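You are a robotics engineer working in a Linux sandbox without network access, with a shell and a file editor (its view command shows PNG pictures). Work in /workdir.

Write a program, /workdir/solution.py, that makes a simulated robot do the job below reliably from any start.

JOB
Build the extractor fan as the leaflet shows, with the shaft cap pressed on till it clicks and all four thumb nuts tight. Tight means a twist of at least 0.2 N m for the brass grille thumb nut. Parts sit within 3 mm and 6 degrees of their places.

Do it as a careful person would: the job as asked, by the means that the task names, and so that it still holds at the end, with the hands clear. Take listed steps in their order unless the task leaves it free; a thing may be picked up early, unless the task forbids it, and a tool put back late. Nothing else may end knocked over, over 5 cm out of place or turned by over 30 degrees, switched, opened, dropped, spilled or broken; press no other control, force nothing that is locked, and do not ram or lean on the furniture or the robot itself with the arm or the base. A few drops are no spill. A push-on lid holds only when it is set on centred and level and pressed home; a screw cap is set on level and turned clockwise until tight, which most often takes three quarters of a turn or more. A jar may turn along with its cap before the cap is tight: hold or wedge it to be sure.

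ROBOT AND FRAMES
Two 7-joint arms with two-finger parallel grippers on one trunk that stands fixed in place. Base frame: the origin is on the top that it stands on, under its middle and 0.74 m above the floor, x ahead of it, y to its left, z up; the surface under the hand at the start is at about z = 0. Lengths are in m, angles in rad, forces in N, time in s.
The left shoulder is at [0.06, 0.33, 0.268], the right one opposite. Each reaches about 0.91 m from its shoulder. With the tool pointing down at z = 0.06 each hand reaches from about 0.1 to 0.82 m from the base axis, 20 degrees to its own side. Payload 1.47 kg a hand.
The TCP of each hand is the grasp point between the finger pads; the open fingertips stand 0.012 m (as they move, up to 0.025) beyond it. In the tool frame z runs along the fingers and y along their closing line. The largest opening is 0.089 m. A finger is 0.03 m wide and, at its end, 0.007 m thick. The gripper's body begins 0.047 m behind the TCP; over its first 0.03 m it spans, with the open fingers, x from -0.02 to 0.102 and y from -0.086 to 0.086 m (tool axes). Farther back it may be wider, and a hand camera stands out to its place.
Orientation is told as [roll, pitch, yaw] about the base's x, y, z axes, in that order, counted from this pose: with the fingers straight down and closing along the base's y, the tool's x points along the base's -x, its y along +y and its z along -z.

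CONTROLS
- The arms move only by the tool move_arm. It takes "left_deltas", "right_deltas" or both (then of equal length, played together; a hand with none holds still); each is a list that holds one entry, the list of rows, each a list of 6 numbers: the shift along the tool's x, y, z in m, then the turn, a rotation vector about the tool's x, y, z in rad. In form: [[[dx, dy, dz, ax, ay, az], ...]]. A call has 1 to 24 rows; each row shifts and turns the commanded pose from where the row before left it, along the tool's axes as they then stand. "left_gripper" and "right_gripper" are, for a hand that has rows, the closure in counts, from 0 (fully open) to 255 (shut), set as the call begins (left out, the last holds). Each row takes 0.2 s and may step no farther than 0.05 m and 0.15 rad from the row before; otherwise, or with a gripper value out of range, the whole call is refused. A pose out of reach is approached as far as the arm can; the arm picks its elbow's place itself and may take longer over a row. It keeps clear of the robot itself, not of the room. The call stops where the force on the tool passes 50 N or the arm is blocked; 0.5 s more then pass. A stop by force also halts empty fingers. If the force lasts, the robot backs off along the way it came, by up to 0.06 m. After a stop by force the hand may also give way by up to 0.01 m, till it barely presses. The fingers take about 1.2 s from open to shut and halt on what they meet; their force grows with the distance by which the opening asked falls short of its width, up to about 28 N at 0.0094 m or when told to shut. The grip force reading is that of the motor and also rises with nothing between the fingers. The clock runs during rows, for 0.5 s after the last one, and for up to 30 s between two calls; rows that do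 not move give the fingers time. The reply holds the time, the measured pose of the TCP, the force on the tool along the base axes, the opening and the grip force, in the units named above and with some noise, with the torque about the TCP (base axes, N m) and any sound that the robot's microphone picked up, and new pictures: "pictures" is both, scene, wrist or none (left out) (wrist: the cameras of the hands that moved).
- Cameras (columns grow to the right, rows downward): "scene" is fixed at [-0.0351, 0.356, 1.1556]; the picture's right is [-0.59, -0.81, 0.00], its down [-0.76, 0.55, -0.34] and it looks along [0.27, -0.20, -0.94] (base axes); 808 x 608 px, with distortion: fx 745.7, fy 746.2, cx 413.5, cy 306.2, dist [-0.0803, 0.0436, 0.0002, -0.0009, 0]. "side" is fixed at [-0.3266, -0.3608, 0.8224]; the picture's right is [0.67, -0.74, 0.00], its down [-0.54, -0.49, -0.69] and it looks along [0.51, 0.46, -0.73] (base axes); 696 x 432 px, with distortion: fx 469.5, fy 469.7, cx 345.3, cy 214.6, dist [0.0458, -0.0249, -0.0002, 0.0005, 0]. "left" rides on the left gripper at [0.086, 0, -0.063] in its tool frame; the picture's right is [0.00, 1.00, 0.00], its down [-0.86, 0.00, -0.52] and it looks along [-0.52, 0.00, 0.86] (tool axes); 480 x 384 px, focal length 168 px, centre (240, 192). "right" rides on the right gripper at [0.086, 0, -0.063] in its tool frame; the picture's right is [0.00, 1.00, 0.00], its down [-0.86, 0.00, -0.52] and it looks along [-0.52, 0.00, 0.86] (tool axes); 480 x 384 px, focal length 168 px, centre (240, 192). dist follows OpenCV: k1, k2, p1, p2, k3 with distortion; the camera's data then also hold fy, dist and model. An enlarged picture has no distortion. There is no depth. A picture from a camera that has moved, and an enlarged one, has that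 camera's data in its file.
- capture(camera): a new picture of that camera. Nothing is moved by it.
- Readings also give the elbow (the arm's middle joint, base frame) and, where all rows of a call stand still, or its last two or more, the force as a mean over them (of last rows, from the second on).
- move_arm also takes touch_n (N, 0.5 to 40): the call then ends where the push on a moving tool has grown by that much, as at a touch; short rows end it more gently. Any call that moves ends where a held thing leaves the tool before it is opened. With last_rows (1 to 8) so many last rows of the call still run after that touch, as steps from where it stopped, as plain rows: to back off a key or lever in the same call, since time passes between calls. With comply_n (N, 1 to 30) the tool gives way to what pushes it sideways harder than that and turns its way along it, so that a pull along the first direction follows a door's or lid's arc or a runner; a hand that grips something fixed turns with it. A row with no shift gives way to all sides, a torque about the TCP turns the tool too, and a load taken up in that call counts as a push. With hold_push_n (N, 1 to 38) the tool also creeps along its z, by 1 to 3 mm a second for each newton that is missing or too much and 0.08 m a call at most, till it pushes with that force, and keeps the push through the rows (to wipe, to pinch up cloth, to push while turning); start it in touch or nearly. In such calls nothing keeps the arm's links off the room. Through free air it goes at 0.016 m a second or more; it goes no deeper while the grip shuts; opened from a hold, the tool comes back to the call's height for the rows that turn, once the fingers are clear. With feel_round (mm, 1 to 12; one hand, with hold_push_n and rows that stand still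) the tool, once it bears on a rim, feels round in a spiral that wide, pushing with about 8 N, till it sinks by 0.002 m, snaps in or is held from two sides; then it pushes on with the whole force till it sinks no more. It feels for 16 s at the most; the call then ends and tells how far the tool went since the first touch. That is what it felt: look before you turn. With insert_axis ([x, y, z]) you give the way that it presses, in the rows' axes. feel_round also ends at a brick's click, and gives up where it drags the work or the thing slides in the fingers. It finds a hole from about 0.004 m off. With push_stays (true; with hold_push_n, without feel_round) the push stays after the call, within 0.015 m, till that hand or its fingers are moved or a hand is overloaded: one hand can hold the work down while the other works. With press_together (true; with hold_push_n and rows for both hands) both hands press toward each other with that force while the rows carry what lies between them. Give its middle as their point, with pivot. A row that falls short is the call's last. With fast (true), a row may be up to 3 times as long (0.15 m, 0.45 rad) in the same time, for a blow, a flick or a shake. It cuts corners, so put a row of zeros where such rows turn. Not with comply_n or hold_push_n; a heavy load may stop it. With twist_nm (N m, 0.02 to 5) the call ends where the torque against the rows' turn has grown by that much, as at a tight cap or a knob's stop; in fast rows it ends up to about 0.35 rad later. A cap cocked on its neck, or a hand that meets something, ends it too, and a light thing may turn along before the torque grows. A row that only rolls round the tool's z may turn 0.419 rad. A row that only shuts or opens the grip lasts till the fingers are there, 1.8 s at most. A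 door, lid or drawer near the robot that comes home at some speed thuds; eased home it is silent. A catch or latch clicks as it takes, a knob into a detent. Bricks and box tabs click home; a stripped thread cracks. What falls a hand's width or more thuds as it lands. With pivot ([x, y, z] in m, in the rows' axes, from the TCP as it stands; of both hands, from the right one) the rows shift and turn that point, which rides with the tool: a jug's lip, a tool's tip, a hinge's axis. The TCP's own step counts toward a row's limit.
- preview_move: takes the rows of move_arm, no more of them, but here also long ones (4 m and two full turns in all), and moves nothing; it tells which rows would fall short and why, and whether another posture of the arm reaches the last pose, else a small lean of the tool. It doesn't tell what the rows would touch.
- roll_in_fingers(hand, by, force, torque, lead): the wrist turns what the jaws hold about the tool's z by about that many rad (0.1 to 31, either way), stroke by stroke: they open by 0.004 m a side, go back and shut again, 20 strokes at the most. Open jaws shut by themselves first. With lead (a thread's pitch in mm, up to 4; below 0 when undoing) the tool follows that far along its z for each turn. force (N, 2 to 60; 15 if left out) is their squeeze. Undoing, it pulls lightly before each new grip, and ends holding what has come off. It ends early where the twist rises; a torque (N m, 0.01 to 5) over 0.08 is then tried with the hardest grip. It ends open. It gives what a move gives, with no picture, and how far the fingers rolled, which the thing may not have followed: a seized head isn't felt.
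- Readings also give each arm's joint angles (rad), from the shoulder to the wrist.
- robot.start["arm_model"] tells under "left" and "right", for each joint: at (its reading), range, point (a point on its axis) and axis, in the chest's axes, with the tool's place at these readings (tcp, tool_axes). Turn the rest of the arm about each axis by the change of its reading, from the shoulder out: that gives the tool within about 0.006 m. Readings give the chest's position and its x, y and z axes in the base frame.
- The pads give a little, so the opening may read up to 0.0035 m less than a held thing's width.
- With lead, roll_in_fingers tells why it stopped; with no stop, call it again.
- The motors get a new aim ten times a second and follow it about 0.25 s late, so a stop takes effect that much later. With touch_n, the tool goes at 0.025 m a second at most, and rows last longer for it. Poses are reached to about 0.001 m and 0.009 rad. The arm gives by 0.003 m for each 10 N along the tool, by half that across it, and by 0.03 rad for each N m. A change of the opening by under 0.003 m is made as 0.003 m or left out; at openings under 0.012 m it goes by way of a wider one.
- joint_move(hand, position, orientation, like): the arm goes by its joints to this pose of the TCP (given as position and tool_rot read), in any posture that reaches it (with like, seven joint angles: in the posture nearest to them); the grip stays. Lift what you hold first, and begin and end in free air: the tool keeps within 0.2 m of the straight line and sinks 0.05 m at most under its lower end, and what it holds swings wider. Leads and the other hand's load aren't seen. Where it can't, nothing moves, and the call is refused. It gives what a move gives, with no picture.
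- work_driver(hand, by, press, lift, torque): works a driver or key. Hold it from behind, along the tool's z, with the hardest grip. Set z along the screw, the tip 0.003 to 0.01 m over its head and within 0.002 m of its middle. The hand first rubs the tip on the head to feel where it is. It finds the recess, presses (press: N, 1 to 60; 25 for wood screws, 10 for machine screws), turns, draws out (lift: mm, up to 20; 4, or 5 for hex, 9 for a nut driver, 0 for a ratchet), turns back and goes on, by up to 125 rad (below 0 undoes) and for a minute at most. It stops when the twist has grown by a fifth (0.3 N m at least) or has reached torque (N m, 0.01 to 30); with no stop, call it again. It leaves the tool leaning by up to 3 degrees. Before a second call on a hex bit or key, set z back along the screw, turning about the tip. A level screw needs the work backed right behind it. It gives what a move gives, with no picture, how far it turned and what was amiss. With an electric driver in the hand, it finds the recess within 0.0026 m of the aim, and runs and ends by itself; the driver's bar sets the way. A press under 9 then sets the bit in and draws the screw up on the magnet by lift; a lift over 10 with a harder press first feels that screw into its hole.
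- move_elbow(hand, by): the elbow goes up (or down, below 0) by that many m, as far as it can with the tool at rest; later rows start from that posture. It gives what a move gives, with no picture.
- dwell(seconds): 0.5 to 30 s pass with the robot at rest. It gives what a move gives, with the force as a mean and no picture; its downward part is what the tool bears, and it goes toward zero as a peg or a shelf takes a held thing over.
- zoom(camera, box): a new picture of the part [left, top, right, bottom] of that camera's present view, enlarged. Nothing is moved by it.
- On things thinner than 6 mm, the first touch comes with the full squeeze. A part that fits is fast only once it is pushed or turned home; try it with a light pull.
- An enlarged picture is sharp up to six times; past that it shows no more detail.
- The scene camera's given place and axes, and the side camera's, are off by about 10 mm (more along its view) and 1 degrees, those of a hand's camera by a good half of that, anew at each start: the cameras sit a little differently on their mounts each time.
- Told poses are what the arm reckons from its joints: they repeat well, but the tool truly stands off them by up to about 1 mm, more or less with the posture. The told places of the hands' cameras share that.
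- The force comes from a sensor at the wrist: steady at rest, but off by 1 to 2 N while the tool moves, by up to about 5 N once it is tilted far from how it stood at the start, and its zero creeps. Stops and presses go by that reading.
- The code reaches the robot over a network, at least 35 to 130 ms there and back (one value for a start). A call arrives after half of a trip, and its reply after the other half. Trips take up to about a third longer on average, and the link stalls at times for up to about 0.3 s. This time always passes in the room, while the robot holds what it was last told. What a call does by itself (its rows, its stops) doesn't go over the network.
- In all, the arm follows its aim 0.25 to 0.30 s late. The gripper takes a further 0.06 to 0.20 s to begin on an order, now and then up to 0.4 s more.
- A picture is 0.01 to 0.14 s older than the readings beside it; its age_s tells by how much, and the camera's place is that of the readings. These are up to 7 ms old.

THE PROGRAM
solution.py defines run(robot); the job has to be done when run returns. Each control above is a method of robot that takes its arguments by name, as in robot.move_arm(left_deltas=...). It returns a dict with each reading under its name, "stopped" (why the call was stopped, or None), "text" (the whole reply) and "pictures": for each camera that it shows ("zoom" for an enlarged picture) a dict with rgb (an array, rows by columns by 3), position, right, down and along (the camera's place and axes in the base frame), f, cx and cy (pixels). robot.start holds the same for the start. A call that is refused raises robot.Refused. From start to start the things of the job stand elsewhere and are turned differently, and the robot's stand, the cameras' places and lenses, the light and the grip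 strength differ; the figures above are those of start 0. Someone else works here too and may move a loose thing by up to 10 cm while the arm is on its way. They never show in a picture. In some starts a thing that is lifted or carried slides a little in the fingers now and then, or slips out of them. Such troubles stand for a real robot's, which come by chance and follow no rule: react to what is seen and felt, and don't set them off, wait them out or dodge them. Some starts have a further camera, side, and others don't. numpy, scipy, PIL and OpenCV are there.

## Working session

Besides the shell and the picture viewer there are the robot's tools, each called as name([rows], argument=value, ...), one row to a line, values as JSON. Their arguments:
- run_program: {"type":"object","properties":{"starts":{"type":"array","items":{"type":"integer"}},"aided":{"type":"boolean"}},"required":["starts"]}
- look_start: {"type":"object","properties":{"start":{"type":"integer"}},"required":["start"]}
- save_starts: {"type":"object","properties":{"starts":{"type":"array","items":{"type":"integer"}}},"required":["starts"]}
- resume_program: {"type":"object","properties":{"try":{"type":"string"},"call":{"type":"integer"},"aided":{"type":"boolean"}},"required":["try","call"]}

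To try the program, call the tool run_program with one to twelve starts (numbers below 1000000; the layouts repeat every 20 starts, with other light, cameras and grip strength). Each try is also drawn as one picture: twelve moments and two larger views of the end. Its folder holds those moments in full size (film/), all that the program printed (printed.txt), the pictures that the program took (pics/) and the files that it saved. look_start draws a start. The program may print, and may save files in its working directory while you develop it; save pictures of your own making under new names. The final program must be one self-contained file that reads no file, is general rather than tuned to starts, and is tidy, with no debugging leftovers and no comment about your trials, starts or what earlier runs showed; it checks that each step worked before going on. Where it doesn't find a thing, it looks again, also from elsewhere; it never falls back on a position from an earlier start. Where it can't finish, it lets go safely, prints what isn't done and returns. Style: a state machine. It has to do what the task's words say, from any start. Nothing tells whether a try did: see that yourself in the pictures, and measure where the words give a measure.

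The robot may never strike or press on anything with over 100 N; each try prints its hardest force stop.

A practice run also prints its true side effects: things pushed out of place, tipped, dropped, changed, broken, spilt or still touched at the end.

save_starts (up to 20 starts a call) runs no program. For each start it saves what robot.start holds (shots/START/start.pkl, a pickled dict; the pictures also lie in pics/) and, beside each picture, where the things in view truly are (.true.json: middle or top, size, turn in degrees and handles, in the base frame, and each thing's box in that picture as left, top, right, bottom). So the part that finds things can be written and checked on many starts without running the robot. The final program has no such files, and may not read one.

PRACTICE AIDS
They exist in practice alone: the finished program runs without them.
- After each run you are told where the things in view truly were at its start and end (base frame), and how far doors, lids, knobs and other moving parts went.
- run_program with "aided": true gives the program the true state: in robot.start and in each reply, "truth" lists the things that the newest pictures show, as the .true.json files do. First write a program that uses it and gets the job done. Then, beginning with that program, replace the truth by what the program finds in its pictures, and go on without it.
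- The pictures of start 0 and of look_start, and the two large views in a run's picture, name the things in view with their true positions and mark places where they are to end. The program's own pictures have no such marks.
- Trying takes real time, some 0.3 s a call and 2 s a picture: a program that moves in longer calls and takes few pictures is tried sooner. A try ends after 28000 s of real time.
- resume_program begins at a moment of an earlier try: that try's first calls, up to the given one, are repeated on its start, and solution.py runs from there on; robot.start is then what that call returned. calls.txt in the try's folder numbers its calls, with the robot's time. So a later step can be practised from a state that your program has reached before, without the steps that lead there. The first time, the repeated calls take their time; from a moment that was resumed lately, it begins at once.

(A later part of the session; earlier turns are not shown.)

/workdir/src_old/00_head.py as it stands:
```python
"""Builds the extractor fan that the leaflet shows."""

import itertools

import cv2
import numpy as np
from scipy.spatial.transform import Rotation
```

View /workdir/v/a.png

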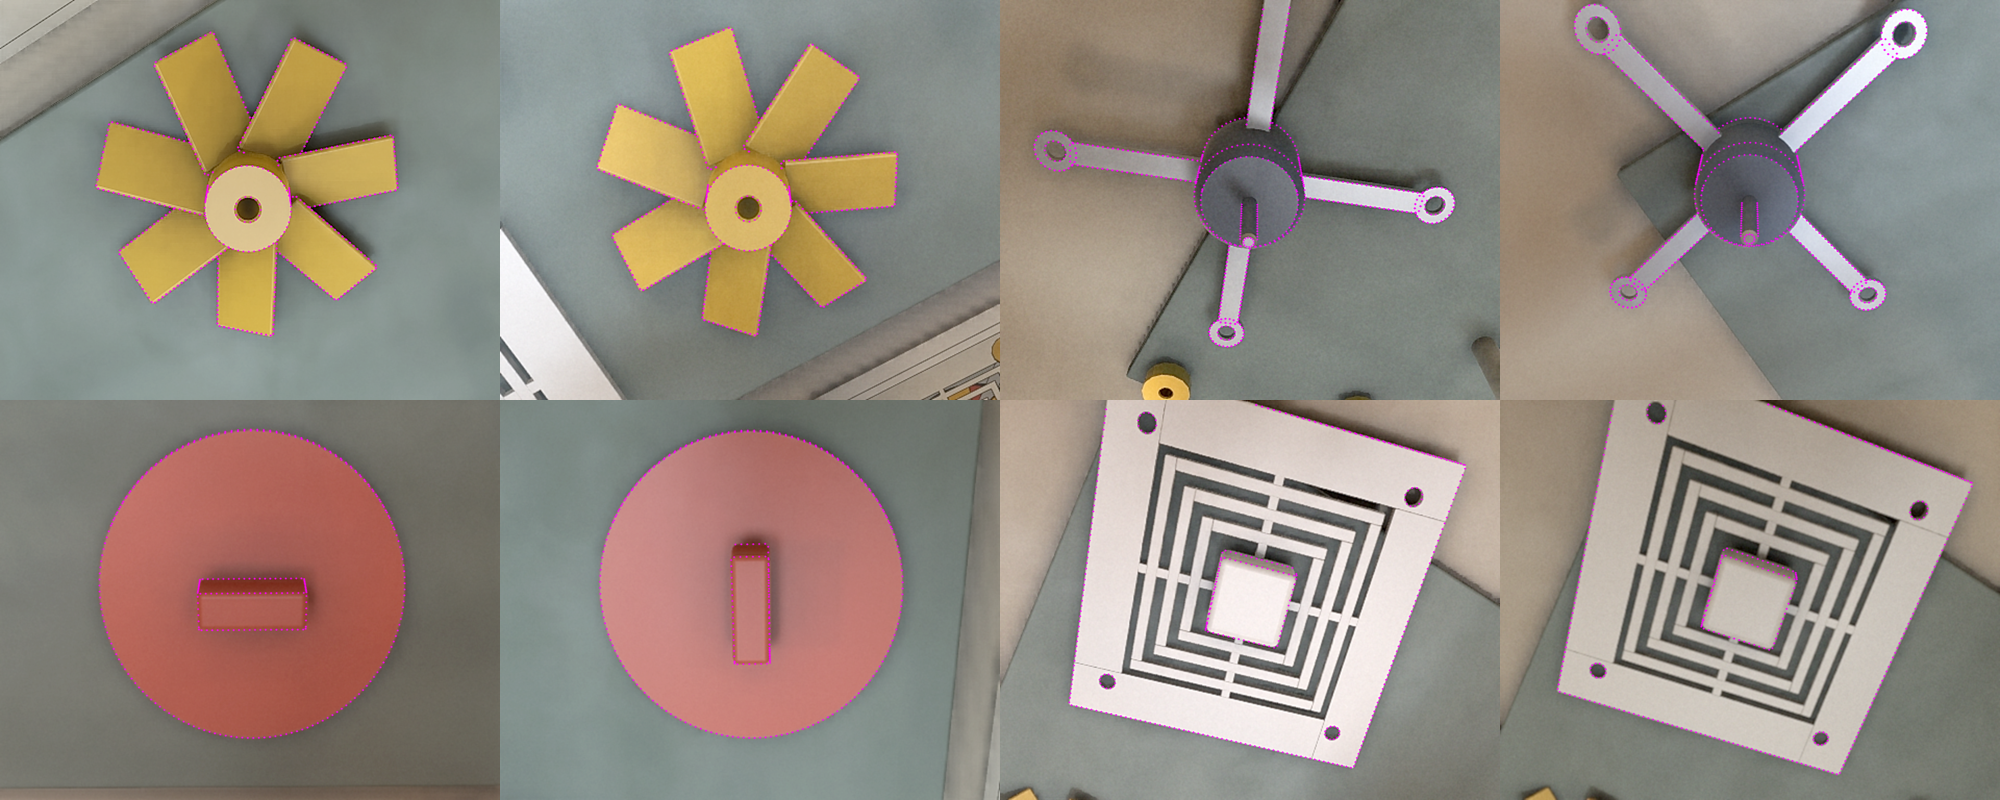

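```bash
cd /workdir && ls -la . src dev && wc -l src/* && cat src/00_head.py src/10_geometry.py src/20_parts.py
```

```text
.:
total 100
drwxr-xr-x 10 agent agent  4096 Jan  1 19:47 .
drwxr-xr-x 22 root  root   4096 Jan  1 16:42 ..
drwxr-xr-x  2 agent agent  4096 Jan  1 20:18 dev
drwxr-xr-x  2 agent agent  4096 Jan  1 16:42 pics
drwxr-xr-x 29 agent agent  4096 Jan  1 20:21 runs
drwxr-xr-x 22 agent agent  4096 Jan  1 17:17 shots
-rw-r--r--  1 agent agent 47578 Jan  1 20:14 solution.py
drwxr-xr-x  2 agent agent  4096 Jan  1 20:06 src
drwxr-xr-x  2 agent agent  4096 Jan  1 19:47 src_old
drwxr-xr-x  3 agent agent  4096 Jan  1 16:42 start0
-rw-r--r--  1 agent agent   717 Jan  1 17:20 tools_list.py
drwxr-xr-x  2 agent agent  4096 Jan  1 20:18 v

dev:
total 96
drwxr-xr-x  2 agent agent 4096 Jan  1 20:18 .
drwxr-xr-x 10 agent agent 4096 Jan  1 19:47 ..
-rw-r--r--  1 agent agent 2258 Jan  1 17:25 armfit.py
-rw-r--r--  1 agent agent 2018 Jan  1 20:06 collect.py
-rw-r--r--  1 agent agent 1004 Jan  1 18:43 common.py
-rw-r--r--  1 agent agent 1025 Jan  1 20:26 data.py
-rw-r--r--  1 agent agent 1058 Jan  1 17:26 e1.py
-rw-r--r--  1 agent agent 2098 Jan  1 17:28 e2.py
-rw-r--r--  1 agent agent 2513 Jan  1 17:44 e3.py
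-rw-r--r--  1 agent agent 3853 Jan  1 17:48 e4.py
-rw-r--r--  1 agent agent 2060 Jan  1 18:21 e5.py
-rw-r--r--  1 agent agent  896 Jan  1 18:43 e6.py
-rw-r--r--  1 agent agent 2458 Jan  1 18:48 e7.py
-rw-r--r--  1 agent agent 1659 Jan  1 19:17 e8.py
-rw-r--r--  1 agent agent 3846 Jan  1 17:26 exp_base.py
-rw-r--r--  1 agent agent 1056 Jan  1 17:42 f1.py
-rw-r--r--  1 agent agent 3987 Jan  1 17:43 f2.py
-rw-r--r--  1 agent agent  435 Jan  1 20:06 fake.py
-rw-r--r--  1 agent agent 1738 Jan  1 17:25 kin0.py
-rw-r--r--  1 agent agent 2980 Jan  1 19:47 lib.py
-rwxr-xr-x  1 agent agent  218 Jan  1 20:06 mk.sh
-rw-r--r--  1 agent agent  952 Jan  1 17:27 mont.py
-rwxr-xr-x  1 agent agent  192 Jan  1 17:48 pr.sh
-rw-r--r--  1 agent agent 1163 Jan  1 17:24 util.py

src:
total 72
drwxr-xr-x  2 agent agent  4096 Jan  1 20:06 .
drwxr-xr-x 10 agent agent  4096 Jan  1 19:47 ..
-rw-r--r--  1 agent agent   602 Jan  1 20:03 00_head.py
-rw-r--r--  1 agent agent  9911 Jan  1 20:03 10_geometry.py
-rw-r--r--  1 agent agent  4860 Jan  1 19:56 20_parts.py
-rw-r--r--  1 agent agent  9277 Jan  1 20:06 30_vision.py
-rw-r--r--  1 agent agent 12418 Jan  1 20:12 40_arm.py
-rw-r--r--  1 agent agent  8480 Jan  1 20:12 45_cell.py
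   17 src/00_head.py
  293 src/10_geometry.py
   90 src/20_parts.py
  187 src/30_vision.py
  246 src/40_arm.py
  176 src/45_cell.py
 1009 total
"""Builds the extractor fan that the leaflet shows.

The hand cameras are calibrated on the fan's frame, the bench is searched for the parts, and a
state machine (class Job) then picks, fits and checks them one by one in the leaflet's order.
Lengths are in m, angles in rad, forces in N. A part's origin is the middle of its underside.
"""

import functools
import itertools
from collections import namedtuple
from dataclasses import dataclass

import cv2
import numpy as np
from scipy.optimize import least_squares
from scipy.spatial.distance import cdist
from scipy.spatial.transform import Rotation
# ---------------------------------------------------------------- geometry

X, Y, Z = np.eye(3)
TOOL_DOWN = np.diag([-1.0, 1.0, -1.0])
norm = np.linalg.norm


def vec(*v):
    return np.array(v, float)


def unit(v):
    return v / np.maximum(norm(v, axis=-1, keepdims=True), 1e-12)


def flat(v):
    return v * (1, 1, 0)


def heading(a):
    return vec(np.cos(a), np.sin(a), 0)


def angle(a, b):
    return float(np.arccos(np.clip(unit(a) @ unit(b), -1, 1)))


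def wrap(a, period=2 * np.pi):
    return (a + period / 2) % period - period / 2


def around(count):
    return np.arange(count) * 2 * np.pi / count


def turn(v):
    """The rotation matrix of a rotation vector."""
    return cv2.Rodrigues(np.asarray(v, float))[0]


def turn_of(R):
    """The rotation vector of a rotation matrix."""
    return Rotation.from_matrix(R).as_rotvec()


def tipping(a, b):
    """The rotation vector of the shortest turn from direction a to direction b."""
    axis = np.cross(a, b)
    if norm(axis) < 1e-9:
        axis = np.cross(a, X if abs(a[0]) < 0.9 else Y)
    return unit(axis) * angle(a, b)


class Pose:
    """A place p and axes R (columns)."""

    def __init__(self, p=(0, 0, 0), R=np.eye(3)):
        self.p, self.R = np.array(p, float), np.array(R, float)

    def __matmul__(self, other):
        return Pose(self.out(other.p), self.R @ other.R)

    def inv(self):
        return Pose(-self.p @ self.R, self.R.T)

    def out(self, points):
        return np.asarray(points, float) @ self.R.T + self.p

    def into(self, points):
        return (np.asarray(points, float) - self.p) @ self.R

    def shifted(self, d):
        return Pose(self.p + d, self.R)

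    def turned(self, v, about=None):
        about = self.p if about is None else about
        return Pose(about + turn(v) @ (self.p - about), turn(v) @ self.R)

    def towards(self, other, share):
        step = turn_of(other.R @ self.R.T)
        return Pose(self.p + share * (other.p - self.p), turn(share * step) @ self.R)

    def turn_to(self, other):
        return float(norm(turn_of(self.R.T @ other.R)))

    @property
    def axis(self):
        return self.R[:, 2]

    @property
    def yaw(self):
        return float(np.arctan2(self.R[1, 0], self.R[0, 0]))

    @property
    def tilt(self):
        return angle(self.axis, Z)


def upright(p, yaw=0.0):
    return Pose(p, turn(Z * yaw))


def pointing_down(yaw, pitch=0.0):
    """Tool axes with the fingers down; a positive pitch lifts the camera's side."""
    return turn(Z * yaw) @ turn(Y * pitch) @ TOOL_DOWN


# ---------------------------------------------------------------- solids
# Each solid gives its edges as seen from an eye (rows of point and tangent), tells which
# points it hides from that eye, and gives the distance of points from it.

def ring(centre, r, step, u=X, v=Y):
    a = around(int(np.clip(2 * np.pi * r / step, 12, 160)))[:, None]
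    return np.hstack([centre + r * (np.cos(a) * u + np.sin(a) * v), np.cos(a) * v - np.sin(a) * u])


def line(a, b, step):
    n = int(min(norm(b - a) / step, 60))
    t = ((np.arange(n) + 0.5) / max(n, 1))[:, None]
    return np.hstack([a + t * (b - a), np.tile(unit(b - a), (n, 1))])


def crossing(o, d, r):
    """The range of t over which o + t d lies within r of the origin; empty if it never does."""
    a = (d ** 2).sum(-1) + 1e-15
    b = (d * o).sum(-1) / a
    half = np.sqrt(np.maximum(b * b - ((o ** 2).sum(-1) - r ** 2) / a, 0))
    return np.maximum(-b - half, 0), np.minimum(half - b, 1)


def beyond(excess):
    """The signed distance from a solid, given how far a point lies past each of its bounds."""
    return norm(np.maximum(excess, 0), axis=-1) + np.minimum(excess.max(-1), 0)


class Cylinder:
    def __init__(self, diameter, z0, z1, at=(0, 0), rims=(True, True)):
        self.r, self.ends, self.rims = diameter / 2, vec(z0, z1), list(rims)
        self.c = vec(at[0], at[1], 0)
        self.points = np.vstack([ring(self.c + Z * z, self.r, 0.004)[:, :3] for z in self.ends])

    def edges(self, eye, step):
        found = [ring(self.c + Z * z, self.r, step) for z in self.ends[self.rims]]
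        d = flat(eye - self.c)
        for sign in (-1, 1) if norm(d) > 1.05 * self.r else ():
            a = np.arctan2(d[1], d[0]) + sign * np.arccos(self.r / norm(d))
            foot = self.c + self.r * heading(a)
            found.append(line(foot + Z * self.ends[0], foot + Z * self.ends[1], step))
        return found

    def hides(self, eye, points, grow):
        o, d = eye - self.c, points - eye
        first, last = crossing(o[:2], d[:, :2], self.r + grow)
        t = (self.ends + (-grow, grow) - o[2])[:, None] / (d[:, 2] + 1e-15)
        return np.maximum(first, t.min(0)) < np.minimum(last, t.max(0))

    def distance(self, points):
        radial = norm((points - self.c)[:, :2], axis=1) - self.r
        axial = np.maximum(self.ends[0] - points[:, 2], points[:, 2] - self.ends[1])
        return beyond(np.stack([radial, axial], 1))


class Box:
    def __init__(self, low, high, frame=Pose()):
        self.ends, self.frame = np.sort([low, high], axis=0), frame
        corners = frame.out(list(itertools.product(*self.ends.T)))
        self.lines = [(corners[i], corners[i | bit]) for i in range(8) for bit in (1, 2, 4)
                      if not i & bit]
        self.points = np.vstack([corners] + [e[:, :3] for e in self.edges(None, 0.006)])

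    def edges(self, eye, step):
        return [line(a, b, step) for a, b in self.lines]

    def hides(self, eye, points, grow):
        d = (points - eye) @ self.frame.R + 1e-15
        t = (self.ends + [[-grow], [grow]] - self.frame.into(eye))[:, None] / d
        return np.maximum(t.min(0).max(1), 0) < np.minimum(t.max(0).min(1), 1)

    def distance(self, points):
        local = self.frame.into(points)
        return beyond(np.maximum(self.ends[0] - local, local - self.ends[1]))


class Dome:
    """A flattened ball on the part's axis."""

    def __init__(self, diameter, z, rise):
        self.c, self.size = Z * z, vec(diameter / 2, diameter / 2, rise)
        self.points = vec(self.c + Z * rise)

    def edges(self, eye, step):
        o = (eye - self.c) / self.size
        axes = turn(tipping(Z, o)).T
        rim = ring(o / (o @ o), np.sqrt(1 - 1 / (o @ o)), step / self.size[0], axes[0], axes[1])
        return [np.hstack([self.c + rim[:, :3] * self.size, unit(rim[:, 3:] * self.size)])]

    def hides(self, eye, points, grow):
        size = self.size + grow
        return np.less(*crossing((eye - self.c) / size, (points - eye) / size, 1))

    def distance(self, points):
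        d = points - self.c
        return norm(d, axis=1) * (1 - 1 / (norm(d / self.size, axis=1) + 1e-9))


class Mouth:
    """The rim of a hole: an edge that hides nothing."""

    def __init__(self, diameter, z, at=(0, 0)):
        self.c, self.r = vec(at[0], at[1], z), diameter / 2
        self.points = np.zeros((0, 3))

    def edges(self, eye, step):
        return [ring(self.c, self.r, step)]

    def hides(self, eye, points, grow):
        return np.zeros(len(points), bool)

    def distance(self, points):
        return np.ones(len(points))


class Balls:
    def __init__(self, centres, radii):
        self.centres, self.radii = centres, radii
        self.points = np.vstack([centres + radii[:, None] * d for d in (X, Y, Z, -X, -Y, -Z)])

    def hides(self, eye, points, grow):
        o = (eye - self.centres)[:, None]
        return np.less(*crossing(o, points - eye, self.radii[:, None] + grow)).any(0)

    def distance(self, points):
        return (cdist(points, self.centres) - self.radii).min(1)


class Shape:
    """Solids that form one rigid body."""

    def __init__(self, *solids):
        self.solids = solids
        self.points = np.vstack([s.points for s in solids])
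        self.centre = (self.points.min(0) + self.points.max(0)) / 2
        self.radius = norm(self.points - self.centre, axis=1).max()

    def edges(self, eye, step):
        return np.vstack([e for s in self.solids for e in s.edges(eye, step)])

    def hides(self, eye, points, grow=0.0):
        return np.any([s.hides(eye, points, grow) for s in self.solids], axis=0)

    def distance(self, points):
        return np.min([s.distance(points) for s in self.solids], axis=0)


class Thing:
    """A shape at a pose; kind is set if it is one of the fan's parts."""

    def __init__(self, shape, pose=Pose(), kind=None):
        self.shape, self.pose, self.kind = shape, pose, kind
        self.middle = pose.out(shape.centre)

    def at(self, pose):
        return Thing(self.shape, pose, self.kind)

    def points(self):
        return self.pose.out(self.shape.points)

    @property
    def foot(self):
        return self.points[:, 2].min()

    def hides(self, eye, points, grow=0.0):
        """Which of the points it hides from the eye."""
        hidden = np.less(*crossing(eye - self.middle, points - eye, self.shape.radius + grow))
        if hidden.any():
            into = self.pose.into
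            hidden[hidden] = self.shape.hides(into(eye), into(points[hidden]), grow)
        return hidden

    def room(self, points, radii=0.0, enough=0.03):
        """The distance to the nearest of some points or balls, or enough if it is more."""
        radii = np.broadcast_to(radii, len(points))
        near = norm(points - self.middle, axis=1) < self.shape.radius + radii + enough
        if not near.any():
            return enough
        return min(enough, (self.shape.distance(self.pose.into(points[near])) - radii[near]).min())

    def gap(self, other, enough=0.03):
        """The distance to another thing, or enough if it is more."""
        if norm(self.middle - other.middle) > self.shape.radius + other.shape.radius + enough:
            return enough
        return min(self.room(other.points, 0, enough), other.room(self.points, 0, enough))
# ---------------------------------------------------------------- the fan and the bench

STUDS = [vec(a, b, 0) * 0.058 for a, b in ((1, 1), (-1, 1), (-1, -1), (1, -1))]
MAT_TOP = 0.009
PLATE_TOP = 0.036       # this and all heights of the build count from the frame's underside
STUD_TIP = 0.142
SHAFT_TIP = 0.111


@dataclass(eq=False)
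class Kind:
    """One sort of part: its shape, how it is held, and where it goes."""

    name: str
    shape: Shape
    colour: str
    width: float            # across the fingers
    tips: float             # height of the fingertips on the part, in a straight grip
    pinch: float            # height of the middle of what the pads bear on
    seat: float             # its height in the finished fan
    entry: float            # its height where it first meets what it slips on to
    sides: int = 0          # the ways in which it can be gripped and fitted; 0 if it is round
    repeats: int = 0        # how often its look repeats in a turn; 0 if it is round
    count: int = 1
    squeeze: float = 0.0    # the opening that holds it; 0 is the full grip
    settles: float = 0.15   # the lean from which it falls back upright
    either_end: bool = False

    def at(self, pose):
        return Thing(self.shape, pose, self)


def spoke(a):
    return Pose(R=turn(Z * a))


def blade(a):
    return Box((0.012, -0.012, -0.001), (0.047, 0.012, 0.001),
               Pose(Z * 0.0065, turn(Z * a) @ turn(X * 0.45)))


FRAME = Shape(
    Box((-0.075, -0.075, PLATE_TOP - 0.004), (0.075, 0.075, PLATE_TOP)), Mouth(0.102, PLATE_TOP),
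    *[Cylinder(0.006, PLATE_TOP, STUD_TIP - 0.0012, s, (False, False)) for s in STUDS],
    *[Mouth(0.0036, STUD_TIP, s) for s in STUDS])
FRAME_BULK = Shape(
    *[Box((0.051, -0.075, 0), (0.075, 0.075, PLATE_TOP), spoke(a)) for a in around(4)],
    *[Box((0.051, -0.02, 0), (0.07, 0.02, PLATE_TOP), spoke(a + np.pi / 4)) for a in around(4)],
    *[Box((0.07, -0.03, 0), (0.095, 0.03, 0.02), spoke(a)) for a in around(4)],
    *[Cylinder(0.006, PLATE_TOP, STUD_TIP, s) for s in STUDS])

FLAP = Kind("flap", Shape(
    Cylinder(0.098, 0, 0.003), Box((-0.006, -0.0165, 0.003), (0.006, 0.0165, 0.021))),
    "red", width=0.012, tips=0.006, pinch=0.014, seat=0.010, entry=PLATE_TOP, sides=2, repeats=2)
GROMMET = Kind("grommet", Shape(Cylinder(0.016, 0, 0.012), Mouth(0.0068, 0), Mouth(0.0068, 0.012)),
               "black", width=0.016, tips=0.0025, pinch=0.006, seat=PLATE_TOP, entry=STUD_TIP,
               count=4, squeeze=0.0148, settles=0.45, either_end=True)
MOTOR = Kind("motor", Shape(
    Cylinder(0.044, 0, 0.039), Cylinder(0.006, 0.039, 0.0738, rims=(False, False)),
    Mouth(0.0036, 0.075),
    *[Box((0.02, -0.005, 0.012), (0.075, 0.005, 0.016), spoke(a + np.pi / 4)) for a in around(4)],
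    *[Cylinder(0.017, 0.012, 0.016, s) for s in STUDS], *[Mouth(0.0082, 0.016, s) for s in STUDS]),
    "blue", width=0.044, tips=0.019, pinch=0.029, seat=PLATE_TOP, entry=STUD_TIP - 0.012,
    sides=4, repeats=4)
IMPELLER = Kind("impeller", Shape(
    Cylinder(0.026, 0, 0.026), Mouth(0.008, 0.026), *[blade(a) for a in around(7)]),
    "yellow", width=0.026, tips=0.016, pinch=0.021, seat=0.078, entry=SHAFT_TIP, repeats=7)
CAP = Kind("cap", Shape(Cylinder(0.018, 0, 0.012), Dome(0.018, 0.012, 0.003), Mouth(0.007, 0)),
           "green", width=0.018, tips=0.004, pinch=0.007, seat=0.105, entry=SHAFT_TIP, settles=0.4)
SLEEVE = Kind("sleeve", Shape(Cylinder(0.013, 0, 0.072), Mouth(0.0068, 0), Mouth(0.0068, 0.072)),
              "cream", width=0.013, tips=0.047, pinch=0.058, seat=0.052, entry=STUD_TIP, count=4,
              settles=0.0, either_end=True)
GRILLE = Kind("grille", Shape(
    Box((-0.075, -0.075, 0), (0.075, 0.075, 0.004)), *[Mouth(0.0075, 0.004, s) for s in STUDS],
    Box((-0.017, -0.017, 0.004), (0.017, 0.017, 0.02))),
    "white", width=0.034, tips=0.007, pinch=0.013, seat=0.124, entry=STUD_TIP, sides=4, repeats=4)
NUT = Kind("nut", Shape(Cylinder(0.014, 0, 0.004), Cylinder(0.0257, 0.004, 0.014),
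                        Mouth(0.007, 0), Mouth(0.008, 0.014)),
           "brass", width=0.025, tips=0.004, pinch=0.009, seat=0.129, entry=STUD_TIP, count=4,
           settles=0.35)
LEAFLET_ORDER = (FLAP, GROMMET, MOTOR, IMPELLER, CAP, SLEEVE, GRILLE, NUT)

# The bench's fixtures, counted from the point of its top under the frame.
MAT = Box((-0.135, -0.39, -0.02), (0.195, 0.39, MAT_TOP))
TOP = Box((-0.405, -0.68, -0.04), (0.405, 0.68, 0))
WALLS = (Box((0.405, -1, -0.1), (0.7, 1, 1.5)), Box((-0.8, 0.695, -0.1), (0.5, 1, 1.5)),
         Box((-0.8, -1, -0.1), (0.5, -0.695, 1.5)))
LEAFLET = Box((0, -0.215, 0), (0.1, 0.215, 0.3), Pose(X * 0.21, turn(Y * 0.5)))
MAST = Shape(Cylinder(0.095, 0, 0.08), Box((-0.11, -0.028, 0.07), (0.065, 0.028, 0.115)),
             Box((-0.02, -0.02, 0), (0.02, 0.02, 1.0), Pose((-0.012, 0, 0.11), turn(Y * -0.25))))
```

```bash
cd /workdir && cat src/30_vision.py
```

```text
# ---------------------------------------------------------------- pictures

class View:
    """A picture, the camera's pose, and what may stand in front of the things in it."""

    def __init__(self, picture, mount=Pose(), covers=(), gains=1.0):
        self.rgb = np.ascontiguousarray(picture["rgb"], np.uint8)
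        axes = np.array([picture[k] for k in ("right", "down", "along")], float).T
        self.told = Pose(picture["position"], axes)
        self.camera = self.told @ mount
        self.f = vec(picture["f"], picture.get("fy", picture["f"]))
        self.centre = vec(picture["cx"], picture["cy"]) - 0.5
        self.dist = picture.get("dist")
        self.size = vec(self.rgb.shape[1], self.rgb.shape[0])
        self.covers = list(covers)
        self.tone = cv2.GaussianBlur((self.rgb * gains).astype(np.float32), (0, 0), 0.8)

    def project(self, points):
        c = self.camera.into(points)
        xy = c[..., :2] / np.maximum(c[..., 2:], 1e-4)
        if self.dist is not None:
            r2 = np.minimum((xy ** 2).sum(-1, keepdims=True), 2.5)
            xy = xy * (1 + self.dist[0] * r2 + self.dist[1] * r2 ** 2)
        return xy * self.f + self.centre

    def rays(self, uv):
        """The directions through pixels of a picture without distortion."""
        xy = (np.asarray(uv, float) - self.centre) / self.f
        return unit(np.insert(xy, 2, 1, axis=-1) @ self.camera.R.T)

    def on_level(self, uv, z):
        ray = self.rays(uv)
        return self.camera.p + ray * (z - self.camera.p[2]) / np.minimum(ray[..., 2:], -1e-3)

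    def pixel(self, point):
        """The size of a pixel at that point, in m."""
        return max(self.camera.into(point)[2], 0.02) / self.f[0]

    def shows(self, points, margin=3):
        uv = self.project(points)
        seen = ((uv > margin) & (uv < self.size - 1 - margin)).all(-1)
        for cover in self.covers:
            seen[seen] = ~cover.hides(self.camera.p, points[seen], 0.0007)
        return seen

    def share_shown(self, thing):
        return self.shows(thing.points[::1 + len(thing.points) // 150]).mean()

    def outline(self, thing, spacing=5):
        """The edge points of a thing that should show, and their tangents (base frame)."""
        eye = thing.pose.into(self.camera.p)
        edges = thing.shape.edges(eye, spacing * self.pixel(thing.middle))
        towards = unit(eye - edges[:, :3])
        keep = ~thing.shape.hides(eye, edges[:, :3] + 0.0006 * towards, -0.0001)
        keep &= np.abs((towards * edges[:, 3:]).sum(1)) < 0.97
        points, tangents = thing.pose.out(edges[keep, :3]), edges[keep, 3:] @ thing.pose.R.T
        seen = self.shows(points)
        return points[seen], tangents[seen]

    def find_edges(self, points, tangents, reach):
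        """Looks across the outline for the likeliest edge within reach of each point.

        Gives the direction of each search, how far along it the edge lies, and its clearness.
        """
        uv = self.project(points)
        along = unit(self.project(points + 1e-4 * tangents) - uv)
        across = along[:, ::-1] * (1, -1)
        slant = np.stack([((self.project(points + 1e-4 * d) - uv) * across).sum(1) / 1e-4
                          for d in (X, Y, Z)], 1)
        reach = max(reach / self.pixel(points.mean(0)), 2.0)
        step = max(0.5, reach / 14)
        offsets = np.arange(-reach - 2 * step, reach + 2.5 * step, step)
        at = uv[:, None] + across[:, None] * offsets[:, None]
        tone = sum(sample(self.tone, at + k * along[:, None]) for k in (-1.5, 0, 1.5)) / 3
        level = tone.mean((1, 2))[:, None] + 20
        slope = norm(np.gradient(tone, axis=1), axis=2) / level / min(step, 1.5)
        a, b, c = slope[:, :-2], slope[:, 1:-1], slope[:, 2:]
        clearness = np.where((b >= a) & (b > c), b ** 2 / (b ** 2 + 0.04 ** 2), 0)
        i, k = np.arange(len(uv)), (clearness * np.exp(-(offsets[1:-1] / reach) ** 2)).argmax(1)
        fine = 0.5 * (a - c)[i, k] / np.minimum((a - 2 * b + c)[i, k], -1e-9)
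        found = offsets[k + 1] + step * np.clip(fine, -1, 1)
        return unit(slant), found / norm(slant, axis=1), clearness[i, k]


def sample(image, uv):
    uv = np.clip(uv, -10, 4000).astype(np.float32)
    return cv2.remap(image, uv[..., 0], uv[..., 1], cv2.INTER_LINEAR,
                     borderMode=cv2.BORDER_REPLICATE)


# ---------------------------------------------------------------- fitting shapes to pictures

Fit = namedtuple("Fit", "thing score spread")
FRAME_SCORE = 0.73


def leeway(shift, swing, axes=np.eye(3)):
    """How far a pose may be off along and about these axes: its columns are such errors."""
    return np.kron(np.eye(2), axes) * np.r_[np.broadcast_to(shift, 3), np.broadcast_to(swing, 3)]


def fit_edges(views, guess, free, reach):
    """Moves a thing, within its leeway, till its outline lies on the edges in the views."""
    x, thing, pivot = np.zeros(6), guess, guess.middle
    for reach in np.r_[np.geomspace(reach, 0.0006, 6), 0.0005]:
        rows, offsets, weights, scales = [], [], [], []
        for view in views:
            points, tangents = view.outline(thing)
            if len(points) < 4:
                continue
            across, offset, clearness = view.find_edges(points, tangents, reach)
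            pixel = view.pixel(pivot)
            rows.append(np.hstack([across, np.cross(points - thing.middle, across)]) @ free)
            offsets.append(offset)
            noise = np.hypot(0.5 * pixel, 0.0001 + reach / 8)
            weights.append(clearness * min(1, 60 / len(points)) / noise ** 2)
            scales.append(np.full(len(points), max(reach / 3, 0.7 * pixel)))
        if not rows:
            return Fit(guess, 0.0, free @ free.T)
        J, offset, weight, scale = map(np.concatenate, (rows, offsets, weights, scales))
        step = np.zeros(6)
        for strictness in (0.3, 1, 1, 1):
            w = weight / (1 + ((offset - J @ step) / scale) ** 2) ** strictness
            spread = np.linalg.inv(J.T @ (J * w[:, None]) + np.eye(6))
            step = spread @ (J.T @ (w * offset) - x)
        x += step
        twist = free @ x
        thing = guess.at(guess.pose.turned(twist[3:], pivot).shifted(twist[:3]))
    return Fit(thing, edge_score(views, thing), free @ spread @ free.T)


def edge_score(views, thing):
    """The share of a thing's outline that lies on clear edges."""
    marks = []
    for view in views:
        points, tangents = view.outline(thing)
        if len(points) >= 4:
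            near = np.hypot(0.00035, 0.9 * view.pixel(thing.middle))
            _, offset, clearness = view.find_edges(points, tangents, 1.5 * near)
            marks.append(np.sqrt(clearness) * np.exp(-0.5 * (offset / near) ** 2))
    return float(np.concatenate(marks).mean()) if marks else 0.0


def find_frame(view):
    """Searches a whole picture for the frame's plate and bore, and fits the best guesses."""
    cell, level = 0.003, MAT_TOP + PLATE_TOP
    grid = np.stack(np.meshgrid(np.arange(0, 0.75, cell), np.arange(-0.6, 0.6, cell), [level],
                                indexing="ij"), -1)[:, :, 0]
    seen = view.shows(grid.reshape(-1, 3)).reshape(grid.shape[:2])
    grey = cv2.GaussianBlur(np.log(sample(view.tone, view.project(grid)).sum(2) + 30), (0, 0), 1.3)
    dx, dy = np.gradient(grey)
    lie = (dx + 1j * dy) ** 2 / (dx ** 2 + dy ** 2 + 0.04 ** 2) * seen
    guesses = []
    for yaw in np.radians(np.arange(-40, 50, 10)):
        edges = np.vstack([e for solid in FRAME.solids[:2] for e in solid.edges(None, cell)])
        edges = edges[edges[:, 2] > PLATE_TOP - 0.001].reshape(-1, 3) @ turn(Z * yaw).T
        stencil = np.zeros((75, 75), complex)
        stencil[tuple(np.round(edges[::2, :2].T / cell).astype(int) + 37)] = \
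            -(edges[1::2, 0] + 1j * edges[1::2, 1]) ** 2
        match = sum(cv2.filter2D(part(lie), -1, part(stencil)) for part in (np.real, np.imag))
        for peak in np.argwhere(match == cv2.dilate(match, np.ones((21, 21)))):
            guesses.append((match[tuple(peak)], grid[tuple(peak)] - Z * PLATE_TOP, yaw))
    guesses.sort(key=lambda guess: -guess[0])
    fits = [fit_edges([view], Thing(FRAME, upright(p, yaw)), leeway(0.015, (0.02, 0.02, 0.1)), 0.007)
            for _, p, yaw in guesses[:6]]
    return max(fits, key=lambda fit: fit.score * min(1, view.share_shown(fit.thing) / 0.7))


def calibrate(sightings, mount):
    """The camera's true mount and the frame's pose, from (view, fit of the frame) pairs."""
    slack = leeway(0.0004, 0.0015) ** 2
    first = sightings[0][1].thing.pose

    def unpack(x):
        return mount @ Pose(x[:3], turn(x[3:6])), upright((x[6], x[7], MAT_TOP), x[8])

    def misses(x):
        mounted, frame = unpack(x)
        found = [x[:6] / 0.02]
        for view, fit in sightings:
            seen = fit.thing.at(view.camera @ (view.told @ mounted).inv() @ frame)
            miss = np.r_[seen.middle - fit.thing.middle, turn_of(seen.pose.R @ fit.thing.pose.R.T)]
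            found.append(np.linalg.solve(np.linalg.cholesky(fit.spread + slack), miss))
        return np.concatenate(found)

    result = least_squares(misses, np.r_[np.zeros(6), first.p[:2], first.yaw], loss="soft_l1")
    return (*unpack(result.x), float(np.sqrt(np.mean(result.fun ** 2))))
```

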